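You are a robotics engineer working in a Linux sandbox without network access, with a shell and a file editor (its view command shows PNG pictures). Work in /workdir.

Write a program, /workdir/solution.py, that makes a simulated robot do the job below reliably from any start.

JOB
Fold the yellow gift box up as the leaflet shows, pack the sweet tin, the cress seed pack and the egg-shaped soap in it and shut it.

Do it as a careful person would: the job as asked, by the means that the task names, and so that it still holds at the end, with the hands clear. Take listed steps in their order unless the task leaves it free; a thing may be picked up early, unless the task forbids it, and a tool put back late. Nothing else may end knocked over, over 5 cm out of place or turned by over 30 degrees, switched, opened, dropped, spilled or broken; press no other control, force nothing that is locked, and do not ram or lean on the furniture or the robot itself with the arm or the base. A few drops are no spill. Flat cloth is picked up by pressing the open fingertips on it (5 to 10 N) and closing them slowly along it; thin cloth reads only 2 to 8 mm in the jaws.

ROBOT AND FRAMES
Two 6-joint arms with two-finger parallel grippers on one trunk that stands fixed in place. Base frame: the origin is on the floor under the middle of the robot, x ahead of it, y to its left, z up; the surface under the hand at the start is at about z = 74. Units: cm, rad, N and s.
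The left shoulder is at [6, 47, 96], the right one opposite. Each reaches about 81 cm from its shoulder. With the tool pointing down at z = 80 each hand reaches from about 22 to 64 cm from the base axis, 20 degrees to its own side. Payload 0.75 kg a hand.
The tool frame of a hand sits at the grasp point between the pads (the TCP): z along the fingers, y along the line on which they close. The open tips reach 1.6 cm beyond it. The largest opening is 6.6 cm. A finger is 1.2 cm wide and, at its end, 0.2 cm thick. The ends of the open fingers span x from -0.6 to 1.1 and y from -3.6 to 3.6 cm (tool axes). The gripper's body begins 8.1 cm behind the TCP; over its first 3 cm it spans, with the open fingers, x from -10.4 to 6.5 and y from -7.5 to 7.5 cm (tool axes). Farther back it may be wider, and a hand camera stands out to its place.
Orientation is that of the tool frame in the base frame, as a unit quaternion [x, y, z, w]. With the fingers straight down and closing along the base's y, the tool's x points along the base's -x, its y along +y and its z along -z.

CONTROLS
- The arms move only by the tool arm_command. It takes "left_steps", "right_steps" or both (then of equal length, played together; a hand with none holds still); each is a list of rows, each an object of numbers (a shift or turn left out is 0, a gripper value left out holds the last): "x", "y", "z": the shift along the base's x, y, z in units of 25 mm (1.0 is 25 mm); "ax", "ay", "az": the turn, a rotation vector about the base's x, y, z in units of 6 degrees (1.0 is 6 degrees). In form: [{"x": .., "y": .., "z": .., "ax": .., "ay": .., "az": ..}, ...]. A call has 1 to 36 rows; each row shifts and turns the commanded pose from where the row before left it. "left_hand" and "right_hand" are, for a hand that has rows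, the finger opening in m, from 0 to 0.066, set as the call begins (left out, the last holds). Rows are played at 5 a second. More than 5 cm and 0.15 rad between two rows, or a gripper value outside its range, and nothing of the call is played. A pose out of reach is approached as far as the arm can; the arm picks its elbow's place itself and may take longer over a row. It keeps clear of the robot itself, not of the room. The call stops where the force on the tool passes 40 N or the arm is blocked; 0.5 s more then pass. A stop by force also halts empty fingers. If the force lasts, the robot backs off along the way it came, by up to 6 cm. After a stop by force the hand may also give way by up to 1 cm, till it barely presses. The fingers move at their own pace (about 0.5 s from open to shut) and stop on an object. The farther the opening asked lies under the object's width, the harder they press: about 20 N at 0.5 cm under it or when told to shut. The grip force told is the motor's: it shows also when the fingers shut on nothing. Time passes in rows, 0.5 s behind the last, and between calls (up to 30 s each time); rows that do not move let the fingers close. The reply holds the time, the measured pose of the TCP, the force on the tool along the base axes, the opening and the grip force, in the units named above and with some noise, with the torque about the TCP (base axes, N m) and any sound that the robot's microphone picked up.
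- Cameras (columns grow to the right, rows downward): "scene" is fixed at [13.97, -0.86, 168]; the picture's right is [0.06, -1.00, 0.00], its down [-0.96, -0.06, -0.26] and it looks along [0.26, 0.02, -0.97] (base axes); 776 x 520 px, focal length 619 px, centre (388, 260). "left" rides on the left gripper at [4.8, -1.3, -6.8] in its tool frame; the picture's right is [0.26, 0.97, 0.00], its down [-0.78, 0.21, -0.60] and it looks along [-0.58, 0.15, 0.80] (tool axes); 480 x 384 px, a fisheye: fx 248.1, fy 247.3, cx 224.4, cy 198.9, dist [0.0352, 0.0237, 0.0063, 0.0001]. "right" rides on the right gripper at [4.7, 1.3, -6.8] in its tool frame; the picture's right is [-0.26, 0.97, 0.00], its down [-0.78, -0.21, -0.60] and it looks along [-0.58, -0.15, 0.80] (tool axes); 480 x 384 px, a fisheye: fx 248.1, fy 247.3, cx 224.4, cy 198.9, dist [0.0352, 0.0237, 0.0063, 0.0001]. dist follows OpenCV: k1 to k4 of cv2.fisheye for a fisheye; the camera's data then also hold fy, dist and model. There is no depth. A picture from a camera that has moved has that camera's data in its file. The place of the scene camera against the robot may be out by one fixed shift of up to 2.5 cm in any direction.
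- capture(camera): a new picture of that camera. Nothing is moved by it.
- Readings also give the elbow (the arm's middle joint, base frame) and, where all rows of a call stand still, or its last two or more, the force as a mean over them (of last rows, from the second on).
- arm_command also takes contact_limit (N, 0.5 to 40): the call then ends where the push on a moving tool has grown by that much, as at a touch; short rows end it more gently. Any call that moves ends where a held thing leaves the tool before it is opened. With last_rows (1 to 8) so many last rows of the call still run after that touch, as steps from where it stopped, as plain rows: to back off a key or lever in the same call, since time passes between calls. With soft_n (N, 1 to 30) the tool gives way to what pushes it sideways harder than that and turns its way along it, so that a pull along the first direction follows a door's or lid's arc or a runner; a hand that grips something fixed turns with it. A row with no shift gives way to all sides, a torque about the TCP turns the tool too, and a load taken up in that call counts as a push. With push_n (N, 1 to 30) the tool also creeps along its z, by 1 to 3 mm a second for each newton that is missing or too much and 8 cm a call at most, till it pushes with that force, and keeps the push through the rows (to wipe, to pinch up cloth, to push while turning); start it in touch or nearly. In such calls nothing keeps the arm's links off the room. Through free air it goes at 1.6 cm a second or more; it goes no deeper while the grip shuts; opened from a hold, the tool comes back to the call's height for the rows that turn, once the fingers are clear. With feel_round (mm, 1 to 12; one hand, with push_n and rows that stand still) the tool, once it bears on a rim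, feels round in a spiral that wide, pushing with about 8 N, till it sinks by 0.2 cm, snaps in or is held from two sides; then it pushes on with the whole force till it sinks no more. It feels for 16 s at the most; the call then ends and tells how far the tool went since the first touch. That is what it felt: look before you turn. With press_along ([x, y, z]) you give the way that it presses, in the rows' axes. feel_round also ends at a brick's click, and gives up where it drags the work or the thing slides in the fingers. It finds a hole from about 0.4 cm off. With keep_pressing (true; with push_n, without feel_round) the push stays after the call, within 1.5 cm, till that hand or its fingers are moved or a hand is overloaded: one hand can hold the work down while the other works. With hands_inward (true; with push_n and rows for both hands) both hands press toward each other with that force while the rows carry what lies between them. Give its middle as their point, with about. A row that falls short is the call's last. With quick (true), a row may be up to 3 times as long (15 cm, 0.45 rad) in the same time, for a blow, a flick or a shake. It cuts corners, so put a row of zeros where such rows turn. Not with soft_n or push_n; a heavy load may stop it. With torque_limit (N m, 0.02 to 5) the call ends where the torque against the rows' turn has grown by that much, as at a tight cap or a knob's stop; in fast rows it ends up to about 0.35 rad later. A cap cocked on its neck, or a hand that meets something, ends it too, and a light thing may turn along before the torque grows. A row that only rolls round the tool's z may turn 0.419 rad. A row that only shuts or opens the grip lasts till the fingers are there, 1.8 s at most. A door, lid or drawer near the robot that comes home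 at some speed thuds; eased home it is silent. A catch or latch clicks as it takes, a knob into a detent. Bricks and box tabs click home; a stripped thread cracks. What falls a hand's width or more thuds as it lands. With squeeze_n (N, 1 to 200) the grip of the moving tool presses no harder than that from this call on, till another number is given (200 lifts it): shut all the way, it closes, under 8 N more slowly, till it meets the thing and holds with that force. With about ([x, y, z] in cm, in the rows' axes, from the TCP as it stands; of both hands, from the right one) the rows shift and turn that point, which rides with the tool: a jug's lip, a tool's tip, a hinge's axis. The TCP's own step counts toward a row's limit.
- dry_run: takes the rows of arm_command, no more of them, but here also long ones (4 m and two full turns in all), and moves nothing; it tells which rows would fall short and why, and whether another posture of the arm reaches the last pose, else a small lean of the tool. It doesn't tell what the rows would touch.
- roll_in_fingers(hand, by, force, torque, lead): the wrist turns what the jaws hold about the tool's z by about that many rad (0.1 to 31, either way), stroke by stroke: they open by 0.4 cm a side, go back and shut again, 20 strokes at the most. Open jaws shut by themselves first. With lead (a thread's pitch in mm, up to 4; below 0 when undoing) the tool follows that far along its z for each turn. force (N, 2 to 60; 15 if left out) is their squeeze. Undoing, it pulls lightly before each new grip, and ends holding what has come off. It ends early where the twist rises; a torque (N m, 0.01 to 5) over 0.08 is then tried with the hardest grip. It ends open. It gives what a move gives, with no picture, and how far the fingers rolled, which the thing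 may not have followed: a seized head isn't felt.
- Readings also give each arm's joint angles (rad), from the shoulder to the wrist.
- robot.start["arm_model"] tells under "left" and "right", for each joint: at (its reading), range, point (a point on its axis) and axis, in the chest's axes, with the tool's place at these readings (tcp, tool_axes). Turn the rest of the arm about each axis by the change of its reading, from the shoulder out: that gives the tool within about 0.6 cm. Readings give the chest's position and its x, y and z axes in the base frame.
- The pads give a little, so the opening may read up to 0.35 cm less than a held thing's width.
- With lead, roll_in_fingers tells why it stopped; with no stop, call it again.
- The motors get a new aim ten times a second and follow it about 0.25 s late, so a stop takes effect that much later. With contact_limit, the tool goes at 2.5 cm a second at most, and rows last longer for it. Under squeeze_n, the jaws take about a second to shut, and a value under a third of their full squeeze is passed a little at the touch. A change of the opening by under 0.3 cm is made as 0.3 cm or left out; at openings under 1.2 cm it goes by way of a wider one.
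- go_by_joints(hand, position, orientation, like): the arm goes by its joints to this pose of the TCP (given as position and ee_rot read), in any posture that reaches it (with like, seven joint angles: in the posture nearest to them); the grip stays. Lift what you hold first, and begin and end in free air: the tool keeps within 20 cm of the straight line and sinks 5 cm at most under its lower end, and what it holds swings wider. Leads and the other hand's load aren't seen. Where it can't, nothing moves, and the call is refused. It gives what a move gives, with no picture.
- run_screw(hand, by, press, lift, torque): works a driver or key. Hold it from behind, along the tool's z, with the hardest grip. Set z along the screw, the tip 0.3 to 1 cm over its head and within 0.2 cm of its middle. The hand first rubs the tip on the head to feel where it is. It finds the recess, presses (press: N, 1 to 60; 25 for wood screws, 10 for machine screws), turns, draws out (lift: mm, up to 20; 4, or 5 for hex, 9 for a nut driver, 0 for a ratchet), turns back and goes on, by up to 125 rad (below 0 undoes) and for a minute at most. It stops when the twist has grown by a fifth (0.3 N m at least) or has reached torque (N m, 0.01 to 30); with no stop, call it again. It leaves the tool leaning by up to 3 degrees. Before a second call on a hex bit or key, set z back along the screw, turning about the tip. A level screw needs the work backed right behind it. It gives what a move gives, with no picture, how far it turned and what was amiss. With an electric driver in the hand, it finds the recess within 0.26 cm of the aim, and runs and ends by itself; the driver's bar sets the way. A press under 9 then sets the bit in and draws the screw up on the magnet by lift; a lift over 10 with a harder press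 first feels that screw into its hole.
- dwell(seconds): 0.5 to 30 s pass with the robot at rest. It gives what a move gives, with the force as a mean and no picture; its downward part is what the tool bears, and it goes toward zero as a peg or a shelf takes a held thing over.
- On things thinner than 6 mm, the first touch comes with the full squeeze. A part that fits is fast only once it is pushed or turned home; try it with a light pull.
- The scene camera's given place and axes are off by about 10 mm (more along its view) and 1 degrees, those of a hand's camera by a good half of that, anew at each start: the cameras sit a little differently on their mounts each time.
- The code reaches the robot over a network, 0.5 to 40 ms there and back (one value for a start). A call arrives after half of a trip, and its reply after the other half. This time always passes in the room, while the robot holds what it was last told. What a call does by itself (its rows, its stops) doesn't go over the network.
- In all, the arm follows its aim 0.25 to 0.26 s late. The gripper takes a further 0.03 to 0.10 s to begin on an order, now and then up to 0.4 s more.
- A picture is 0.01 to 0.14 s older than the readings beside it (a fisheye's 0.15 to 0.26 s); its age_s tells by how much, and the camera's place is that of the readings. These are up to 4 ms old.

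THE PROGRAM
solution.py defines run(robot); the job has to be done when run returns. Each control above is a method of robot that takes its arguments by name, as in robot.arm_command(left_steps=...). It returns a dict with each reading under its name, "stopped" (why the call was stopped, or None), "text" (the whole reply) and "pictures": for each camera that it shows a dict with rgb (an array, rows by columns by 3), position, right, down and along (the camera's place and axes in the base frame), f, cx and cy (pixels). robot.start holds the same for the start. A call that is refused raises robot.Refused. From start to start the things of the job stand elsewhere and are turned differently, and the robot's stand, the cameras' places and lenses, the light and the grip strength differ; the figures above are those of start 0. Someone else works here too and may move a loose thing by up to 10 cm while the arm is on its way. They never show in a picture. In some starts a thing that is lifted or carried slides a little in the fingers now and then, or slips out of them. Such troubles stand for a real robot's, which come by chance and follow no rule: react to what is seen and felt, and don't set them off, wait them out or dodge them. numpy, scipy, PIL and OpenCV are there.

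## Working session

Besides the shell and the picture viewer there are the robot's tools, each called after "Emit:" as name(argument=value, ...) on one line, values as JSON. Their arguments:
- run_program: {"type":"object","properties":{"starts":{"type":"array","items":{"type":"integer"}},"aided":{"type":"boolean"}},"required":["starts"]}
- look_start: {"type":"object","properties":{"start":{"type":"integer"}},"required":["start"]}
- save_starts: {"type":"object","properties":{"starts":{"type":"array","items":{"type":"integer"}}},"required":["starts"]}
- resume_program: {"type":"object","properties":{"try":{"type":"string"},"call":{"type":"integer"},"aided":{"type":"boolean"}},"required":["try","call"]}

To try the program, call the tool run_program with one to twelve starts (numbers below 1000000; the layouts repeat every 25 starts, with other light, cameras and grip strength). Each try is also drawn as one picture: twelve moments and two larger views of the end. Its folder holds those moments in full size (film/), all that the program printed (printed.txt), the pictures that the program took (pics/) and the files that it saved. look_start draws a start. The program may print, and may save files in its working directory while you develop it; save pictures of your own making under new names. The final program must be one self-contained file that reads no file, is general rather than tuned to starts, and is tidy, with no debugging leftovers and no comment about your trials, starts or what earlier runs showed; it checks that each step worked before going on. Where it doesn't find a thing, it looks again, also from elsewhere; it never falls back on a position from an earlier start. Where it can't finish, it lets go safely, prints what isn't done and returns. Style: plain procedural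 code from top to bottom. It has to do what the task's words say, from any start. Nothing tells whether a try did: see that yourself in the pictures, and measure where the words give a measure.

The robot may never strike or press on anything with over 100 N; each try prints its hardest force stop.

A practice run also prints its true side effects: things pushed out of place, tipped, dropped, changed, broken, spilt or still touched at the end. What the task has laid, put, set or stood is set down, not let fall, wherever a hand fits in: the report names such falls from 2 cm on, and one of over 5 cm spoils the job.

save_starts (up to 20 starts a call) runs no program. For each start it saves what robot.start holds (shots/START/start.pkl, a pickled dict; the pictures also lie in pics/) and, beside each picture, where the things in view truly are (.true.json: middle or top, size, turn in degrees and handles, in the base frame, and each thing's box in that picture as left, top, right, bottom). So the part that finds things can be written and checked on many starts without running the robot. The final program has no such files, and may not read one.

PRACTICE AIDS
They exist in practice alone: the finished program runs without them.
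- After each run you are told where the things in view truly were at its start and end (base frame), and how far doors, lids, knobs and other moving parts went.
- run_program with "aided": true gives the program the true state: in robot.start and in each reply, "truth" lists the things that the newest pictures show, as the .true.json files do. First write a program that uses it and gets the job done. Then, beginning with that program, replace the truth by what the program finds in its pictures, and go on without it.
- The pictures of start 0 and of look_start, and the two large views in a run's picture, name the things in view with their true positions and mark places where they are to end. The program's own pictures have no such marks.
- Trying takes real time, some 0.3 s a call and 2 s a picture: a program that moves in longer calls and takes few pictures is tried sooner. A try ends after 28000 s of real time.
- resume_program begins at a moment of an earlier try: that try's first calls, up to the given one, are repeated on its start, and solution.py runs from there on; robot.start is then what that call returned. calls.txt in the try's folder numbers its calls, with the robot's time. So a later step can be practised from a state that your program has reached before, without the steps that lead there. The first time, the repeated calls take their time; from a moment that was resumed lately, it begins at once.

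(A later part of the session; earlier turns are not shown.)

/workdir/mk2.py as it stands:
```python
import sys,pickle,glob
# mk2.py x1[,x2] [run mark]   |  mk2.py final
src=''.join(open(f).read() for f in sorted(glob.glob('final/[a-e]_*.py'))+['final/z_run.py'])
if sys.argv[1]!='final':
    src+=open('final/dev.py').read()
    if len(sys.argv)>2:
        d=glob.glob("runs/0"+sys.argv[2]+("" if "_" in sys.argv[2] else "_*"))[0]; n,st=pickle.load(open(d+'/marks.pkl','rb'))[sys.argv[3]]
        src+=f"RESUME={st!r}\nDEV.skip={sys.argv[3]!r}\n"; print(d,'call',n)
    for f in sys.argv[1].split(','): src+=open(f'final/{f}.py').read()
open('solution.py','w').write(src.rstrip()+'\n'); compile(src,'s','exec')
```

```bash
cd /workdir && cat final/b_vision.py
```

```text
# ---------------------------------------------------------------- the card

def cut_panels():
    """name -> the panel it hangs on, the way it lies from that, its crease's place and its outline."""
    def mirrored(half):
        return half + [(-u, v) for u, v in half[::-1] if u]

    panels = {
        "floor": (None, X, 0, mirrored([(8.56, -5.11), (8.56, 5.11)])),
        "front": ("floor", -Y, 5.11, mirrored([(0, -9.15), (0.55, -9.3), (0.93, -9.7), (1.06, -10.21),
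                                               (8.34, -10.21), (8.34, -5.11)])),
        "back": ("floor", Y, 5.11, mirrored([(8.34, 5.11), (8.34, 10.29)])),
        "lid": ("back", Y, 10.29, mirrored([(7.79, 10.29), (7.79, 20.26)])),
        "tuck": ("lid", Y, 20.26, mirrored([(7.33, 20.26), (7.33, 22.8), (7.1, 23.75), (6.65, 24.35),
                                            (6.0, 24.8), (5.1, 24.97)]))}
    ear = [(8.34, 5.3), (12.6, 5.3), (12.97, 5.7), (12.95, 8.65), (10.7, 9.97), (8.34, 10.05)]
    for side in (LEFT, RIGHT):
        own = NAME[side] + " "
        for name, parent, crease, outline in (
                ("front ear", "front", 8.34, [(u, -v) for u, v in ear]),
                ("back ear", "back", 8.34, ear),
                ("wall", "floor", 8.56, [(8.56, -5.13), (13.77, -5.13), (13.77, 5.13), (8.56, 5.13)]),
                ("rim", own + "wall", 13.77, [(13.77, -4.85), (14.25, -4.85), (14.25, 4.85), (13.77, 4.85)]),
                ("lining", own + "rim", 14.25, [(14.25, -4.85), (19.27, -4.57), (19.27, 4.57), (14.25, 4.85)]),
                ("wing", "lid", 7.79, [(7.79, 10.4), (9.2, 11.05), (10.7, 12.5), (12.0, 14.5), (12.1, 15.3),
                                       (12.1, 18.35), (7.79, 19.9)])):
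            panels[own + name] = (parent, side * X, crease, [(side * u, v) for u, v in outline])
    return panels


def edge_points(outline):
    """Points along an outline, each paired with one a hair farther along."""
    corners = np.array([(u, v, 0) for u, v in outline])
    pairs = []
    for a, b in zip(corners, np.roll(corners, -1, 0)):
        count = int(np.linalg.norm(b - a) / 0.4) + 1
        pairs += [(a + (b - a) * t, a + (b - a) * (t + 0.01)) for t in (np.arange(count) + 0.5) / count]
    return np.array(pairs)


PANELS = cut_panels()
EDGES = {name: edge_points(panel[3]) for name, panel in PANELS.items()}
PANEL_ENDS = np.cumsum([len(points) for points in EDGES.values()])[:-1]


def panel_frames(folds):
    """Each panel's pose in the box frame, for these crease angles."""
    frames = {None: (0.1 * Z, np.eye(3))}
    for name, (parent, outward, crease, _) in PANELS.items():
        place, axes = frames[parent]
        folded = axes @ turn((outward[1], -outward[0], 0), folds.get(name, 0))
        frames[name] = place + (axes - folded) @ outward * crease, folded
    return frames


def card_edges(origin, axes, folds):
    frames = panel_frames(folds)
    return origin + np.concatenate([frames[name][0] + EDGES[name] @ frames[name][1].T for name in PANELS]) @ axes.T


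# ---------------------------------------------------------------- seeing

def make_view(camera, picture):
    view = SimpleNamespace(camera=camera, lens=picture)
    view.mount = picture["position"], frame(np.array(picture["along"]), np.array(picture["right"]))
    if camera != SCENE:
        place, tool = reading(camera)
        view.joints = joints_for(camera, (place, tool))
        view.mount = tool.T @ (view.mount[0] - place), tool.T @ view.mount[1]
    red, green, blue = cv2.split(cv2.GaussianBlur(picture["rgb"].astype(np.float32), (0, 0), 0.7) + 12)
    view.red, view.yellow, view.bright = np.log(red / green), np.log(green / blue), red - 12
    view.card = np.where((view.yellow > 0.58) & (view.red > -0.02), 1, -1.0 * (view.bright > 100))  # 0: an arm may hide it
    return view


def look(camera):
    LINK.reply = {**LINK.reply, **LINK.robot.capture(camera=NAME[camera])}
    return make_view(camera, LINK.reply["pictures"][NAME[camera]])


def camera_pose(view, errors=None):
    errors = ERRORS[view.camera] if errors is None else errors
    place, axes = view.mount[0] + errors[6:9], turn_by(errors[9:]) @ view.mount[1]
    if view.camera == SCENE:
        return place, axes
    tcp, tool = arm_chain(view.camera, view.joints + errors[:6])[0]
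    return tcp + tool @ place, tool @ axes


def project(view, pose, points):
    lens = view.lens
    seen = (points - pose[0]) @ pose[1]
    angle = np.arctan2(np.linalg.norm(seen[..., :2], axis=-1), seen[..., 2])
    if "dist" in lens:
        angle = np.minimum(angle, 1.7)
        radius = angle * np.polyval([*lens["dist"][::-1], 1], angle**2)
    else:
        radius = np.tan(np.minimum(angle, 1.4))
    return [lens["cx"], lens["cy"]] + unit(seen[..., :2]) * radius[..., None] * [lens["f"], lens.get("fy", lens["f"])]


def sample(image, pixels):
    return map_coordinates(image, [pixels[..., 1], pixels[..., 0]], order=1)


def silhouette(view, pixels):
    covered = np.zeros(view.yellow.shape, np.uint8)
    for polygon in np.split(pixels, PANEL_ENDS):
        cv2.fillPoly(covered, [np.round(polygon).astype(np.int32)], 255)
    return covered


def match_outline(view, pose, edges, reach):
    """Pair the model's outline with the steps from card to table seen within reach (cm) of it."""
    pixels, ahead = project(view, pose, edges).transpose(1, 0, 2)
    normals = unit(ahead - pixels)[:, ::-1] * [1, -1]
    for polygon, outward in zip(np.split(pixels, PANEL_ENDS), np.split(normals, PANEL_ENDS)):
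        outward *= np.sign(cv2.contourArea(polygon.astype(np.float32), True))
    covered = silhouette(view, pixels)
    scale = view.lens["f"] / np.linalg.norm(edges[:, 0] - pose[0], axis=1)
    free = [sample(covered, pixels + normals * np.maximum(3, gap * scale)[:, None]) == 0 for gap in (0.2, 0.6)]
    index = np.flatnonzero(free[0] & free[1] & (sample(covered, pixels) > 0))
    pixels, normals, scale = pixels[index], normals[index], scale[index]

    offsets = np.arange(-44, 44.1, 0.5)
    line = pixels[:, None] + normals[:, None] * offsets[:, None]
    yellow, red, bright = (sample(image, line) for image in (view.yellow, view.red, view.bright))
    inside, outside, offsets = yellow[:, :-12], yellow[:, 12:], offsets[6:-6]
    wood = (outside > 0.14) & (outside < 0.58) & (red[:, 12:] > 0) & (bright[:, 12:] > 75)
    drop = yellow[:, 4:-8] - yellow[:, 8:-4]
    peak = (drop >= np.roll(drop, 1, 1)) & (drop > np.roll(drop, -1, 1))
    nearness = 1 - (offsets / np.clip(reach * scale, 2.5, 40)[:, None])**2
    score = np.where(peak & wood & (inside > 0.48) & (inside > outside + 0.25) & (drop > 0.08), drop * nearness, 0)
    rows = np.flatnonzero(score.max(1, initial=0) > 0)
    best = score[rows].argmax(1)
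    before, top, after = (drop[rows, best + k] for k in (-1, 0, 1))
    offset = offsets[best] + 0.25 * (before - after) / (before - 2 * top + after)
    return SimpleNamespace(index=index[rows], pixels=pixels[rows] + normals[rows] * offset[:, None],
                           normals=normals[rows] / scale[rows, None])


def misses(view, pose, edges, match):
    """How far (cm) each matched point of the model lies from the edge seen."""
    return np.sum((project(view, pose, edges[match.index, 0]) - match.pixels) * match.normals, 1)


def fit_outline(views, model, x, spread, reaches):
    """Fit model(x) = (camera poses, card edges) to the views. Also tells how many points agree in each."""
    def residuals(x, size):
        poses, edges = model(x)
        return [misses(view, pose, edges, match) / size for view, pose, match in zip(views, poses, matches)]

    for reach in reaches:
        poses, edges = model(x)
        matches = [match_outline(view, pose, edges, reach) for view, pose in zip(views, poses)]
        x = solve(lambda x: np.concatenate(residuals(x, reach / 3)), x, spread, 3)
    return x, matches, [np.sum(abs(r) < 1) for r in residuals(x, 0.15)]


def search_card(view, folds, yaws):
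    """Roughly where on the table the card shows in this view: its origin and axes."""
    pose = camera_pose(view)
    grid = np.dstack([*np.meshgrid(np.arange(-20, 90, 0.5), np.arange(-70, 70, 0.5)), np.full((280, 220), TABLE)])
    evidence = sample(view.card, project(view, pose, grid)).astype(np.float32)
    found = []
    for yaw in yaws:
        rays = card_edges(BOX.origin, turn(Z, yaw), folds)[:, 0] - pose[0]
        shadow = pose[0] + rays * (TABLE - pose[0][2]) / rays[:, 2:] - BOX.origin
        shape = np.zeros((141, 141), np.float32)
        for polygon in np.split(shadow[:, :2] * 2 + 70, PANEL_ENDS):
            cv2.fillPoly(shape, [np.round(polygon).astype(np.int32)], 1)
        _, score, _, (column, row) = cv2.minMaxLoc(cv2.matchTemplate(evidence, shape, cv2.TM_CCORR))
        found.append((score, yaw, row, column))
    _, yaw, row, column = max(found)
    return grid[row + 70, column + 70], turn(Z, yaw)


def sight_blank(view, yaws):
    """Find the flat blank in one view, trusting the camera's pose only roughly."""
    origin, axes = search_card(view, {}, yaws)
    place, lens_axes = camera_pose(view)

    def model(x):
        return [(place + x[3] * Z, turn_by(x[4:]) @ lens_axes)], card_edges(origin + [*x[:2], 0], turn(Z, x[2]) @ axes, {})

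    spread = np.array([2, 2, 4, 1, 2, 2, 0.1]) if view.camera != SCENE else np.array([2, 2, 4, 1, 0.01, 0.01, 0.01])
    x, (view.match,), (view.agreeing,) = fit_outline([view], model, np.zeros(7), spread, (2.5, 1.5, 1, 0.5, 0.3))
    return origin + [*x[:2], 0], turn(Z, x[2]) @ axes


def fit_errors(views):
    """Find the errors of the arms and cameras, and the blank's place, that make all views agree."""
    def model(x):
        errors = x[3:].reshape(3, 12)
        return ([camera_pose(view, errors[view.camera + 1]) for view in views],
                card_edges(BOX.origin + [*x[:2], 0], turn(Z, x[2]) @ BOX.axes, {}))

    def residuals(x):
        poses, edges = model(x)
        return np.concatenate([misses(view, pose, edges, view.match) for view, pose in zip(views, poses)])

    of_arm, of_scene = [0.05] * 6 + [0.8] * 3 + [0.6] * 3, [0.05] * 6 + [1.5] * 3 + [1.0] * 3
    spread = np.array([5, 5, 5] + of_arm + of_scene + of_arm) / 3
    x = np.concatenate([np.zeros(3), ERRORS[LEFT], ERRORS[SCENE], ERRORS[RIGHT]])
    for size in (2, 0.5):
        x = solve(lambda x: residuals(x) / size, x, spread, 3)
    x, _, agreeing = fit_outline(views, model, x, spread, (0.8, 0.4))
    BOX.origin, BOX.axes = BOX.origin + [*x[:2], 0], turn(Z, x[2]) @ BOX.axes
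    ERRORS[LEFT], ERRORS[SCENE], ERRORS[RIGHT] = x[3:].reshape(3, 12)
    return agreeing


def viewpoints(side, count):
    """Poses, as unlike each other as can be, from which this hand's camera sees the blank."""
    middle = BOX.origin + 4 * BOX.axes[:, 1]
    poses = []
    for tilt, way, spin in itertools.product((10, 35, 60), range(0, 360, 45), range(0, 360, 30)):
        tool = turn(turn(Z, way) @ X, tilt) @ turn(Z, spin) @ DOWN
        lens, sight = tool @ [4.8, 1.3 * side, -6.8], tool @ unit(np.array([-0.7, -0.18 * side, 0.7]))
        place = middle - 27 * sight - lens
        line = stretch(side, (place, tool))
        place = place - unit(line) * max(0, np.linalg.norm(line) - 53)
        place = np.clip(place, [26, -35, TABLE + 15], [middle[0] + 3, 35, TABLE + 28])
        if sight[2] < -0.5 and unit(middle - place - lens) @ sight > cosd(28) and feasible(side, (place, tool)):
            poses.append((place, tool))
    joints = np.array([joints_for(side, pose) for pose in poses])
    apart = np.linalg.norm((joints[:, None] - joints) * [2, 2, 2, 1, 2, 1], axis=2)
    chosen = [apart.sum(1).argmin()]
    while len(chosen) < count:
        chosen.append(apart[chosen].min(0).argmax())
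    return [poses[i] for i in sorted(chosen, key=lambda i: joints[i, 5])]


def calibrate():
    """Show the flat blank to all three cameras, to learn where they and the fingertips truly are."""
    for _ in range(3):
        views = [look(SCENE)]
        BOX.origin, BOX.axes = sight_blank(views[0], range(0, 360, 3))
        for side in (LEFT, RIGHT):
            for pose in viewpoints(side, 10):
                travel(side, *[pose] * 5)
                views.append(look(side))
            rest(side)
        views.append(look(SCENE))
        for view in views[1:]:
            sight_blank(view, heading(BOX.axes[:, 0]) + np.arange(-15, 16, 3))
        views = [view for view in views if view.agreeing > 60 or view.camera == SCENE]
        agreeing = fit_errors(views)
        for side in (LEFT, RIGHT):
            ARMS[side].aim = measured(side)
        good = [view.camera for view, count in zip(views, agreeing) if count > max(50, 0.6 * view.agreeing)]
        if good.count(SCENE) == 2 and min(good.count(LEFT), good.count(RIGHT)) >= 6:
            return
    require(False, "the cameras don't agree on where the blank lies")


def fit_box(views, origin, axes, folds):
    """Fit the box's place and its loose creases to the views, from this guess."""
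    loose = [name for name in folds if name not in BOX.locked]

    def state(x):
        bent = {name: folds[name] + change for name, change in zip(loose, x[3:])}
        return origin + [*x[:2], 0], turn(Z, x[2]) @ axes, {**folds, **bent}

    poses = [camera_pose(view) for view in views]
    spread = np.array([0.7, 0.7, 3] + [0.8 if name in ("front", "back") else 2.0 for name in loose])
    x, _, agreeing = fit_outline(views, lambda x: (poses, card_edges(*state(x))), 0 * spread, spread,
                                 (2, 2, 1.2, 0.7, 0.4))
    return (sum(agreeing), *state(x))


def find_box(views, folds):
    """Fit the box where it was, unless it clearly fits better somewhere else."""
    found = search_card(views[0], folds, heading(BOX.axes[:, 0]) + np.arange(-45, 46, 5))
    near, afar = (fit_box(views, *guess, folds) for guess in ((BOX.origin, BOX.axes), found))
    return afar if afar[0] > 1.15 * near[0] else near


def locate(*hands):
    """Bring the box's place up to date; returns the crease angles seen."""
    for cameras in ((SCENE, *hands), (SCENE, LEFT, RIGHT)):
        agreeing, origin, axes, folds = find_box([look(camera) for camera in cameras], BOX.folds)
        if agreeing > 120:
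            BOX.origin, BOX.axes = origin, axes
            return folds
    require(False, "the box can't be made out")


def see_lid():
    """Bring the box's place and the lid's angle up to date, wherever the lid may stand."""
    def card_covered(fit):
        edges = card_edges(*fit[1:])[:, 0]
        return sum(view.card[silhouette(view, project(view, camera_pose(view), edges)) > 0].sum() for view in views)

    views = [look(camera) for camera in (SCENE, LEFT, RIGHT)]
    fits = [find_box(views, {**BOX.folds, "lid": guess}) for guess in range(0, 91, 15)]
    agreeing, BOX.origin, BOX.axes, folds = max(fits, key=card_covered)
    require(agreeing > 120, "the lid can't be made out")
    BOX.folds["lid"] = folds["lid"]


THINGS = {"sweet tin": (4.6, 4.6), "cress seed pack": (3.6, 5.5), "soap": (4.0, 5.4)}  # width and length
THING_HEIGHT, TIN_LID_HEIGHT = 1.85, 0.6  # of the tin, only the lid is coloured
PLACES = {}  # thing -> x, y and the heading of its width, as last seen


def thing_colours(view, name):
    """Masks of the pixels that surely, and that perhaps, show this thing."""
    if name == "cress seed pack":
        return (view.red < -0.2) & (view.yellow > 0.25), (view.red < -0.1) & (view.yellow > 0.12)
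    magenta, warm = view.red - view.yellow, view.red + view.yellow > 0.07
    return (magenta > 0.3) & (warm == (name == "sweet tin")), magenta > 0.19


def fit_thing(name, seen, eye):
    """Fit the thing's shape to the points, level with its top, that it hides from the eye."""
    angles = np.arange(0, 360, 10)
    ways = np.stack([cosd(angles), sind(angles)], 1)
    shape = (np.sign(ways.round(3)) if name == "cress seed pack" else ways) * THINGS[name] / 2
    depth = TIN_LID_HEIGHT if name == "sweet tin" else THING_HEIGHT
    extent = (seen @ ways.T).max(0)
    fits = []
    for yaw in (0, 45, 90, 135):
        guess = np.array([*seen.mean(0), yaw])

        def residuals(x):
            top = guess[:2] + x[:2] + shape @ turn(Z, guess[2] + x[2])[:2, :2].T
            foot = top + (eye[:2] - top) * depth / (eye[2] - TABLE - THING_HEIGHT + depth)
            beyond = (np.vstack([top, foot]) @ ways.T).max(0) - extent
            return (beyond - np.clip(beyond.mean(), -0.15, 0.2)) / 0.3

        x = solve(residuals, np.zeros(3), np.array([3, 3, 40.0]), 6)
        fits.append((0.3 * np.sqrt(np.mean(residuals(x)**2)), tuple(guess + x)))
    return min(fits)


def spot_thing(view, name):
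    """Note where the thing lies if this view shows all of it; tells whether it did."""
    pose = camera_pose(view)
    sure, perhaps = thing_colours(view, name)
    sure = cv2.morphologyEx(sure.astype(np.uint8), cv2.MORPH_OPEN, np.ones((3, 3)))
    x, y = np.meshgrid(np.arange(10, 85, 0.15), np.arange(-70, 55, 0.15))
    grid = np.dstack([x, y, np.full_like(x, TABLE + THING_HEIGHT)])
    pixels, fits = project(view, pose, grid).astype(np.float32), []
    for margin in (7, 45):
        count, labels = cv2.connectedComponents(cv2.dilate(sure, np.ones((margin, margin))))
        labels = cv2.remap((labels * perhaps).astype(np.float32), pixels, None, cv2.INTER_NEAREST)
        blobs = (grid[labels == label, :2] for label in range(1, count))
        fits += [fit_thing(name, blob, pose[0]) for blob in blobs if 8 < len(blob) * 0.15**2 < 50]
    if not fits or min(fits)[0] > 0.22:
        return False
    PLACES[name] = np.array(min(fits)[1])
    return True


def find_thing(name):
    """Look for the thing from where the cameras are, then from more and more places."""
    if any(spot_thing(look(camera), name) for camera in (SCENE, RIGHT, LEFT)):
        return
    rest(LEFT)
    rest(RIGHT)
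    for x, y, yaw in ((32, -45, 0), (36, -18, 0), (36, 18, 0), (30, -18, 85), (30, 18, -85), (30, 42, -70)):
        side = RIGHT if y < 0 else LEFT
        travel(side, *[(np.array([x, y, 96.0]), turn(Z, yaw) @ DOWN)] * 3)
        seen = any(spot_thing(look(camera), name) for camera in (side, SCENE))
        rest(side)
        if seen:
            return
    require(False, f"the {name} can't be found")
```

```bash
cd /workdir && python mk2.py x2 && cp -r final final_058 && cat o.sh && cat ed.py && tail -5 solution.py
```

```text
#!/bin/sh
# o.sh run_start [from [to]] : compact log
grep -v "^  File\|^    \|spot\|^$" runs/0$1/out.txt | awk -v a=${2:-0} -v b=${3:-9999} '$1+0==0||($1>=a&&$1<=b)' | sed 's/<[a-z_]*//; s/ERR \[[^]]*\] //; s/moved //; s/  */ /g; s/(the readings.*//' | cut -c1-170
import re
def sub(f,a,b):
    s=open(f).read(); assert s.count(a)==1,(f,a,s.count(a)); open(f,'w').write(s.replace(a,b))
def fn(f,name,new):
    s=open(f).read(); m=re.search(r'^def '+name+r'\(.*?(?=\n\n\n|\n*\Z)',s,re.S|re.M); assert m,name
    open(f,'w').write(s[:m.start()]+new.strip('\n')+s[m.end():])
A,B,C,D,R='final/a_base.py','final/b_vision.py','final/c_fold.py','final/d_pack.py','final/z_run.py'
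        for s in STAGES[STAGES.index(DEV.skip)+1 if RESUME else 0:]: globals()[s](); mark(s)
        for side in (LEFT,RIGHT): withdraw(side)
    finally:
        for c in NAME: look(c)
        say('END',changed(),'widths',width(LEFT),width(RIGHT))
```

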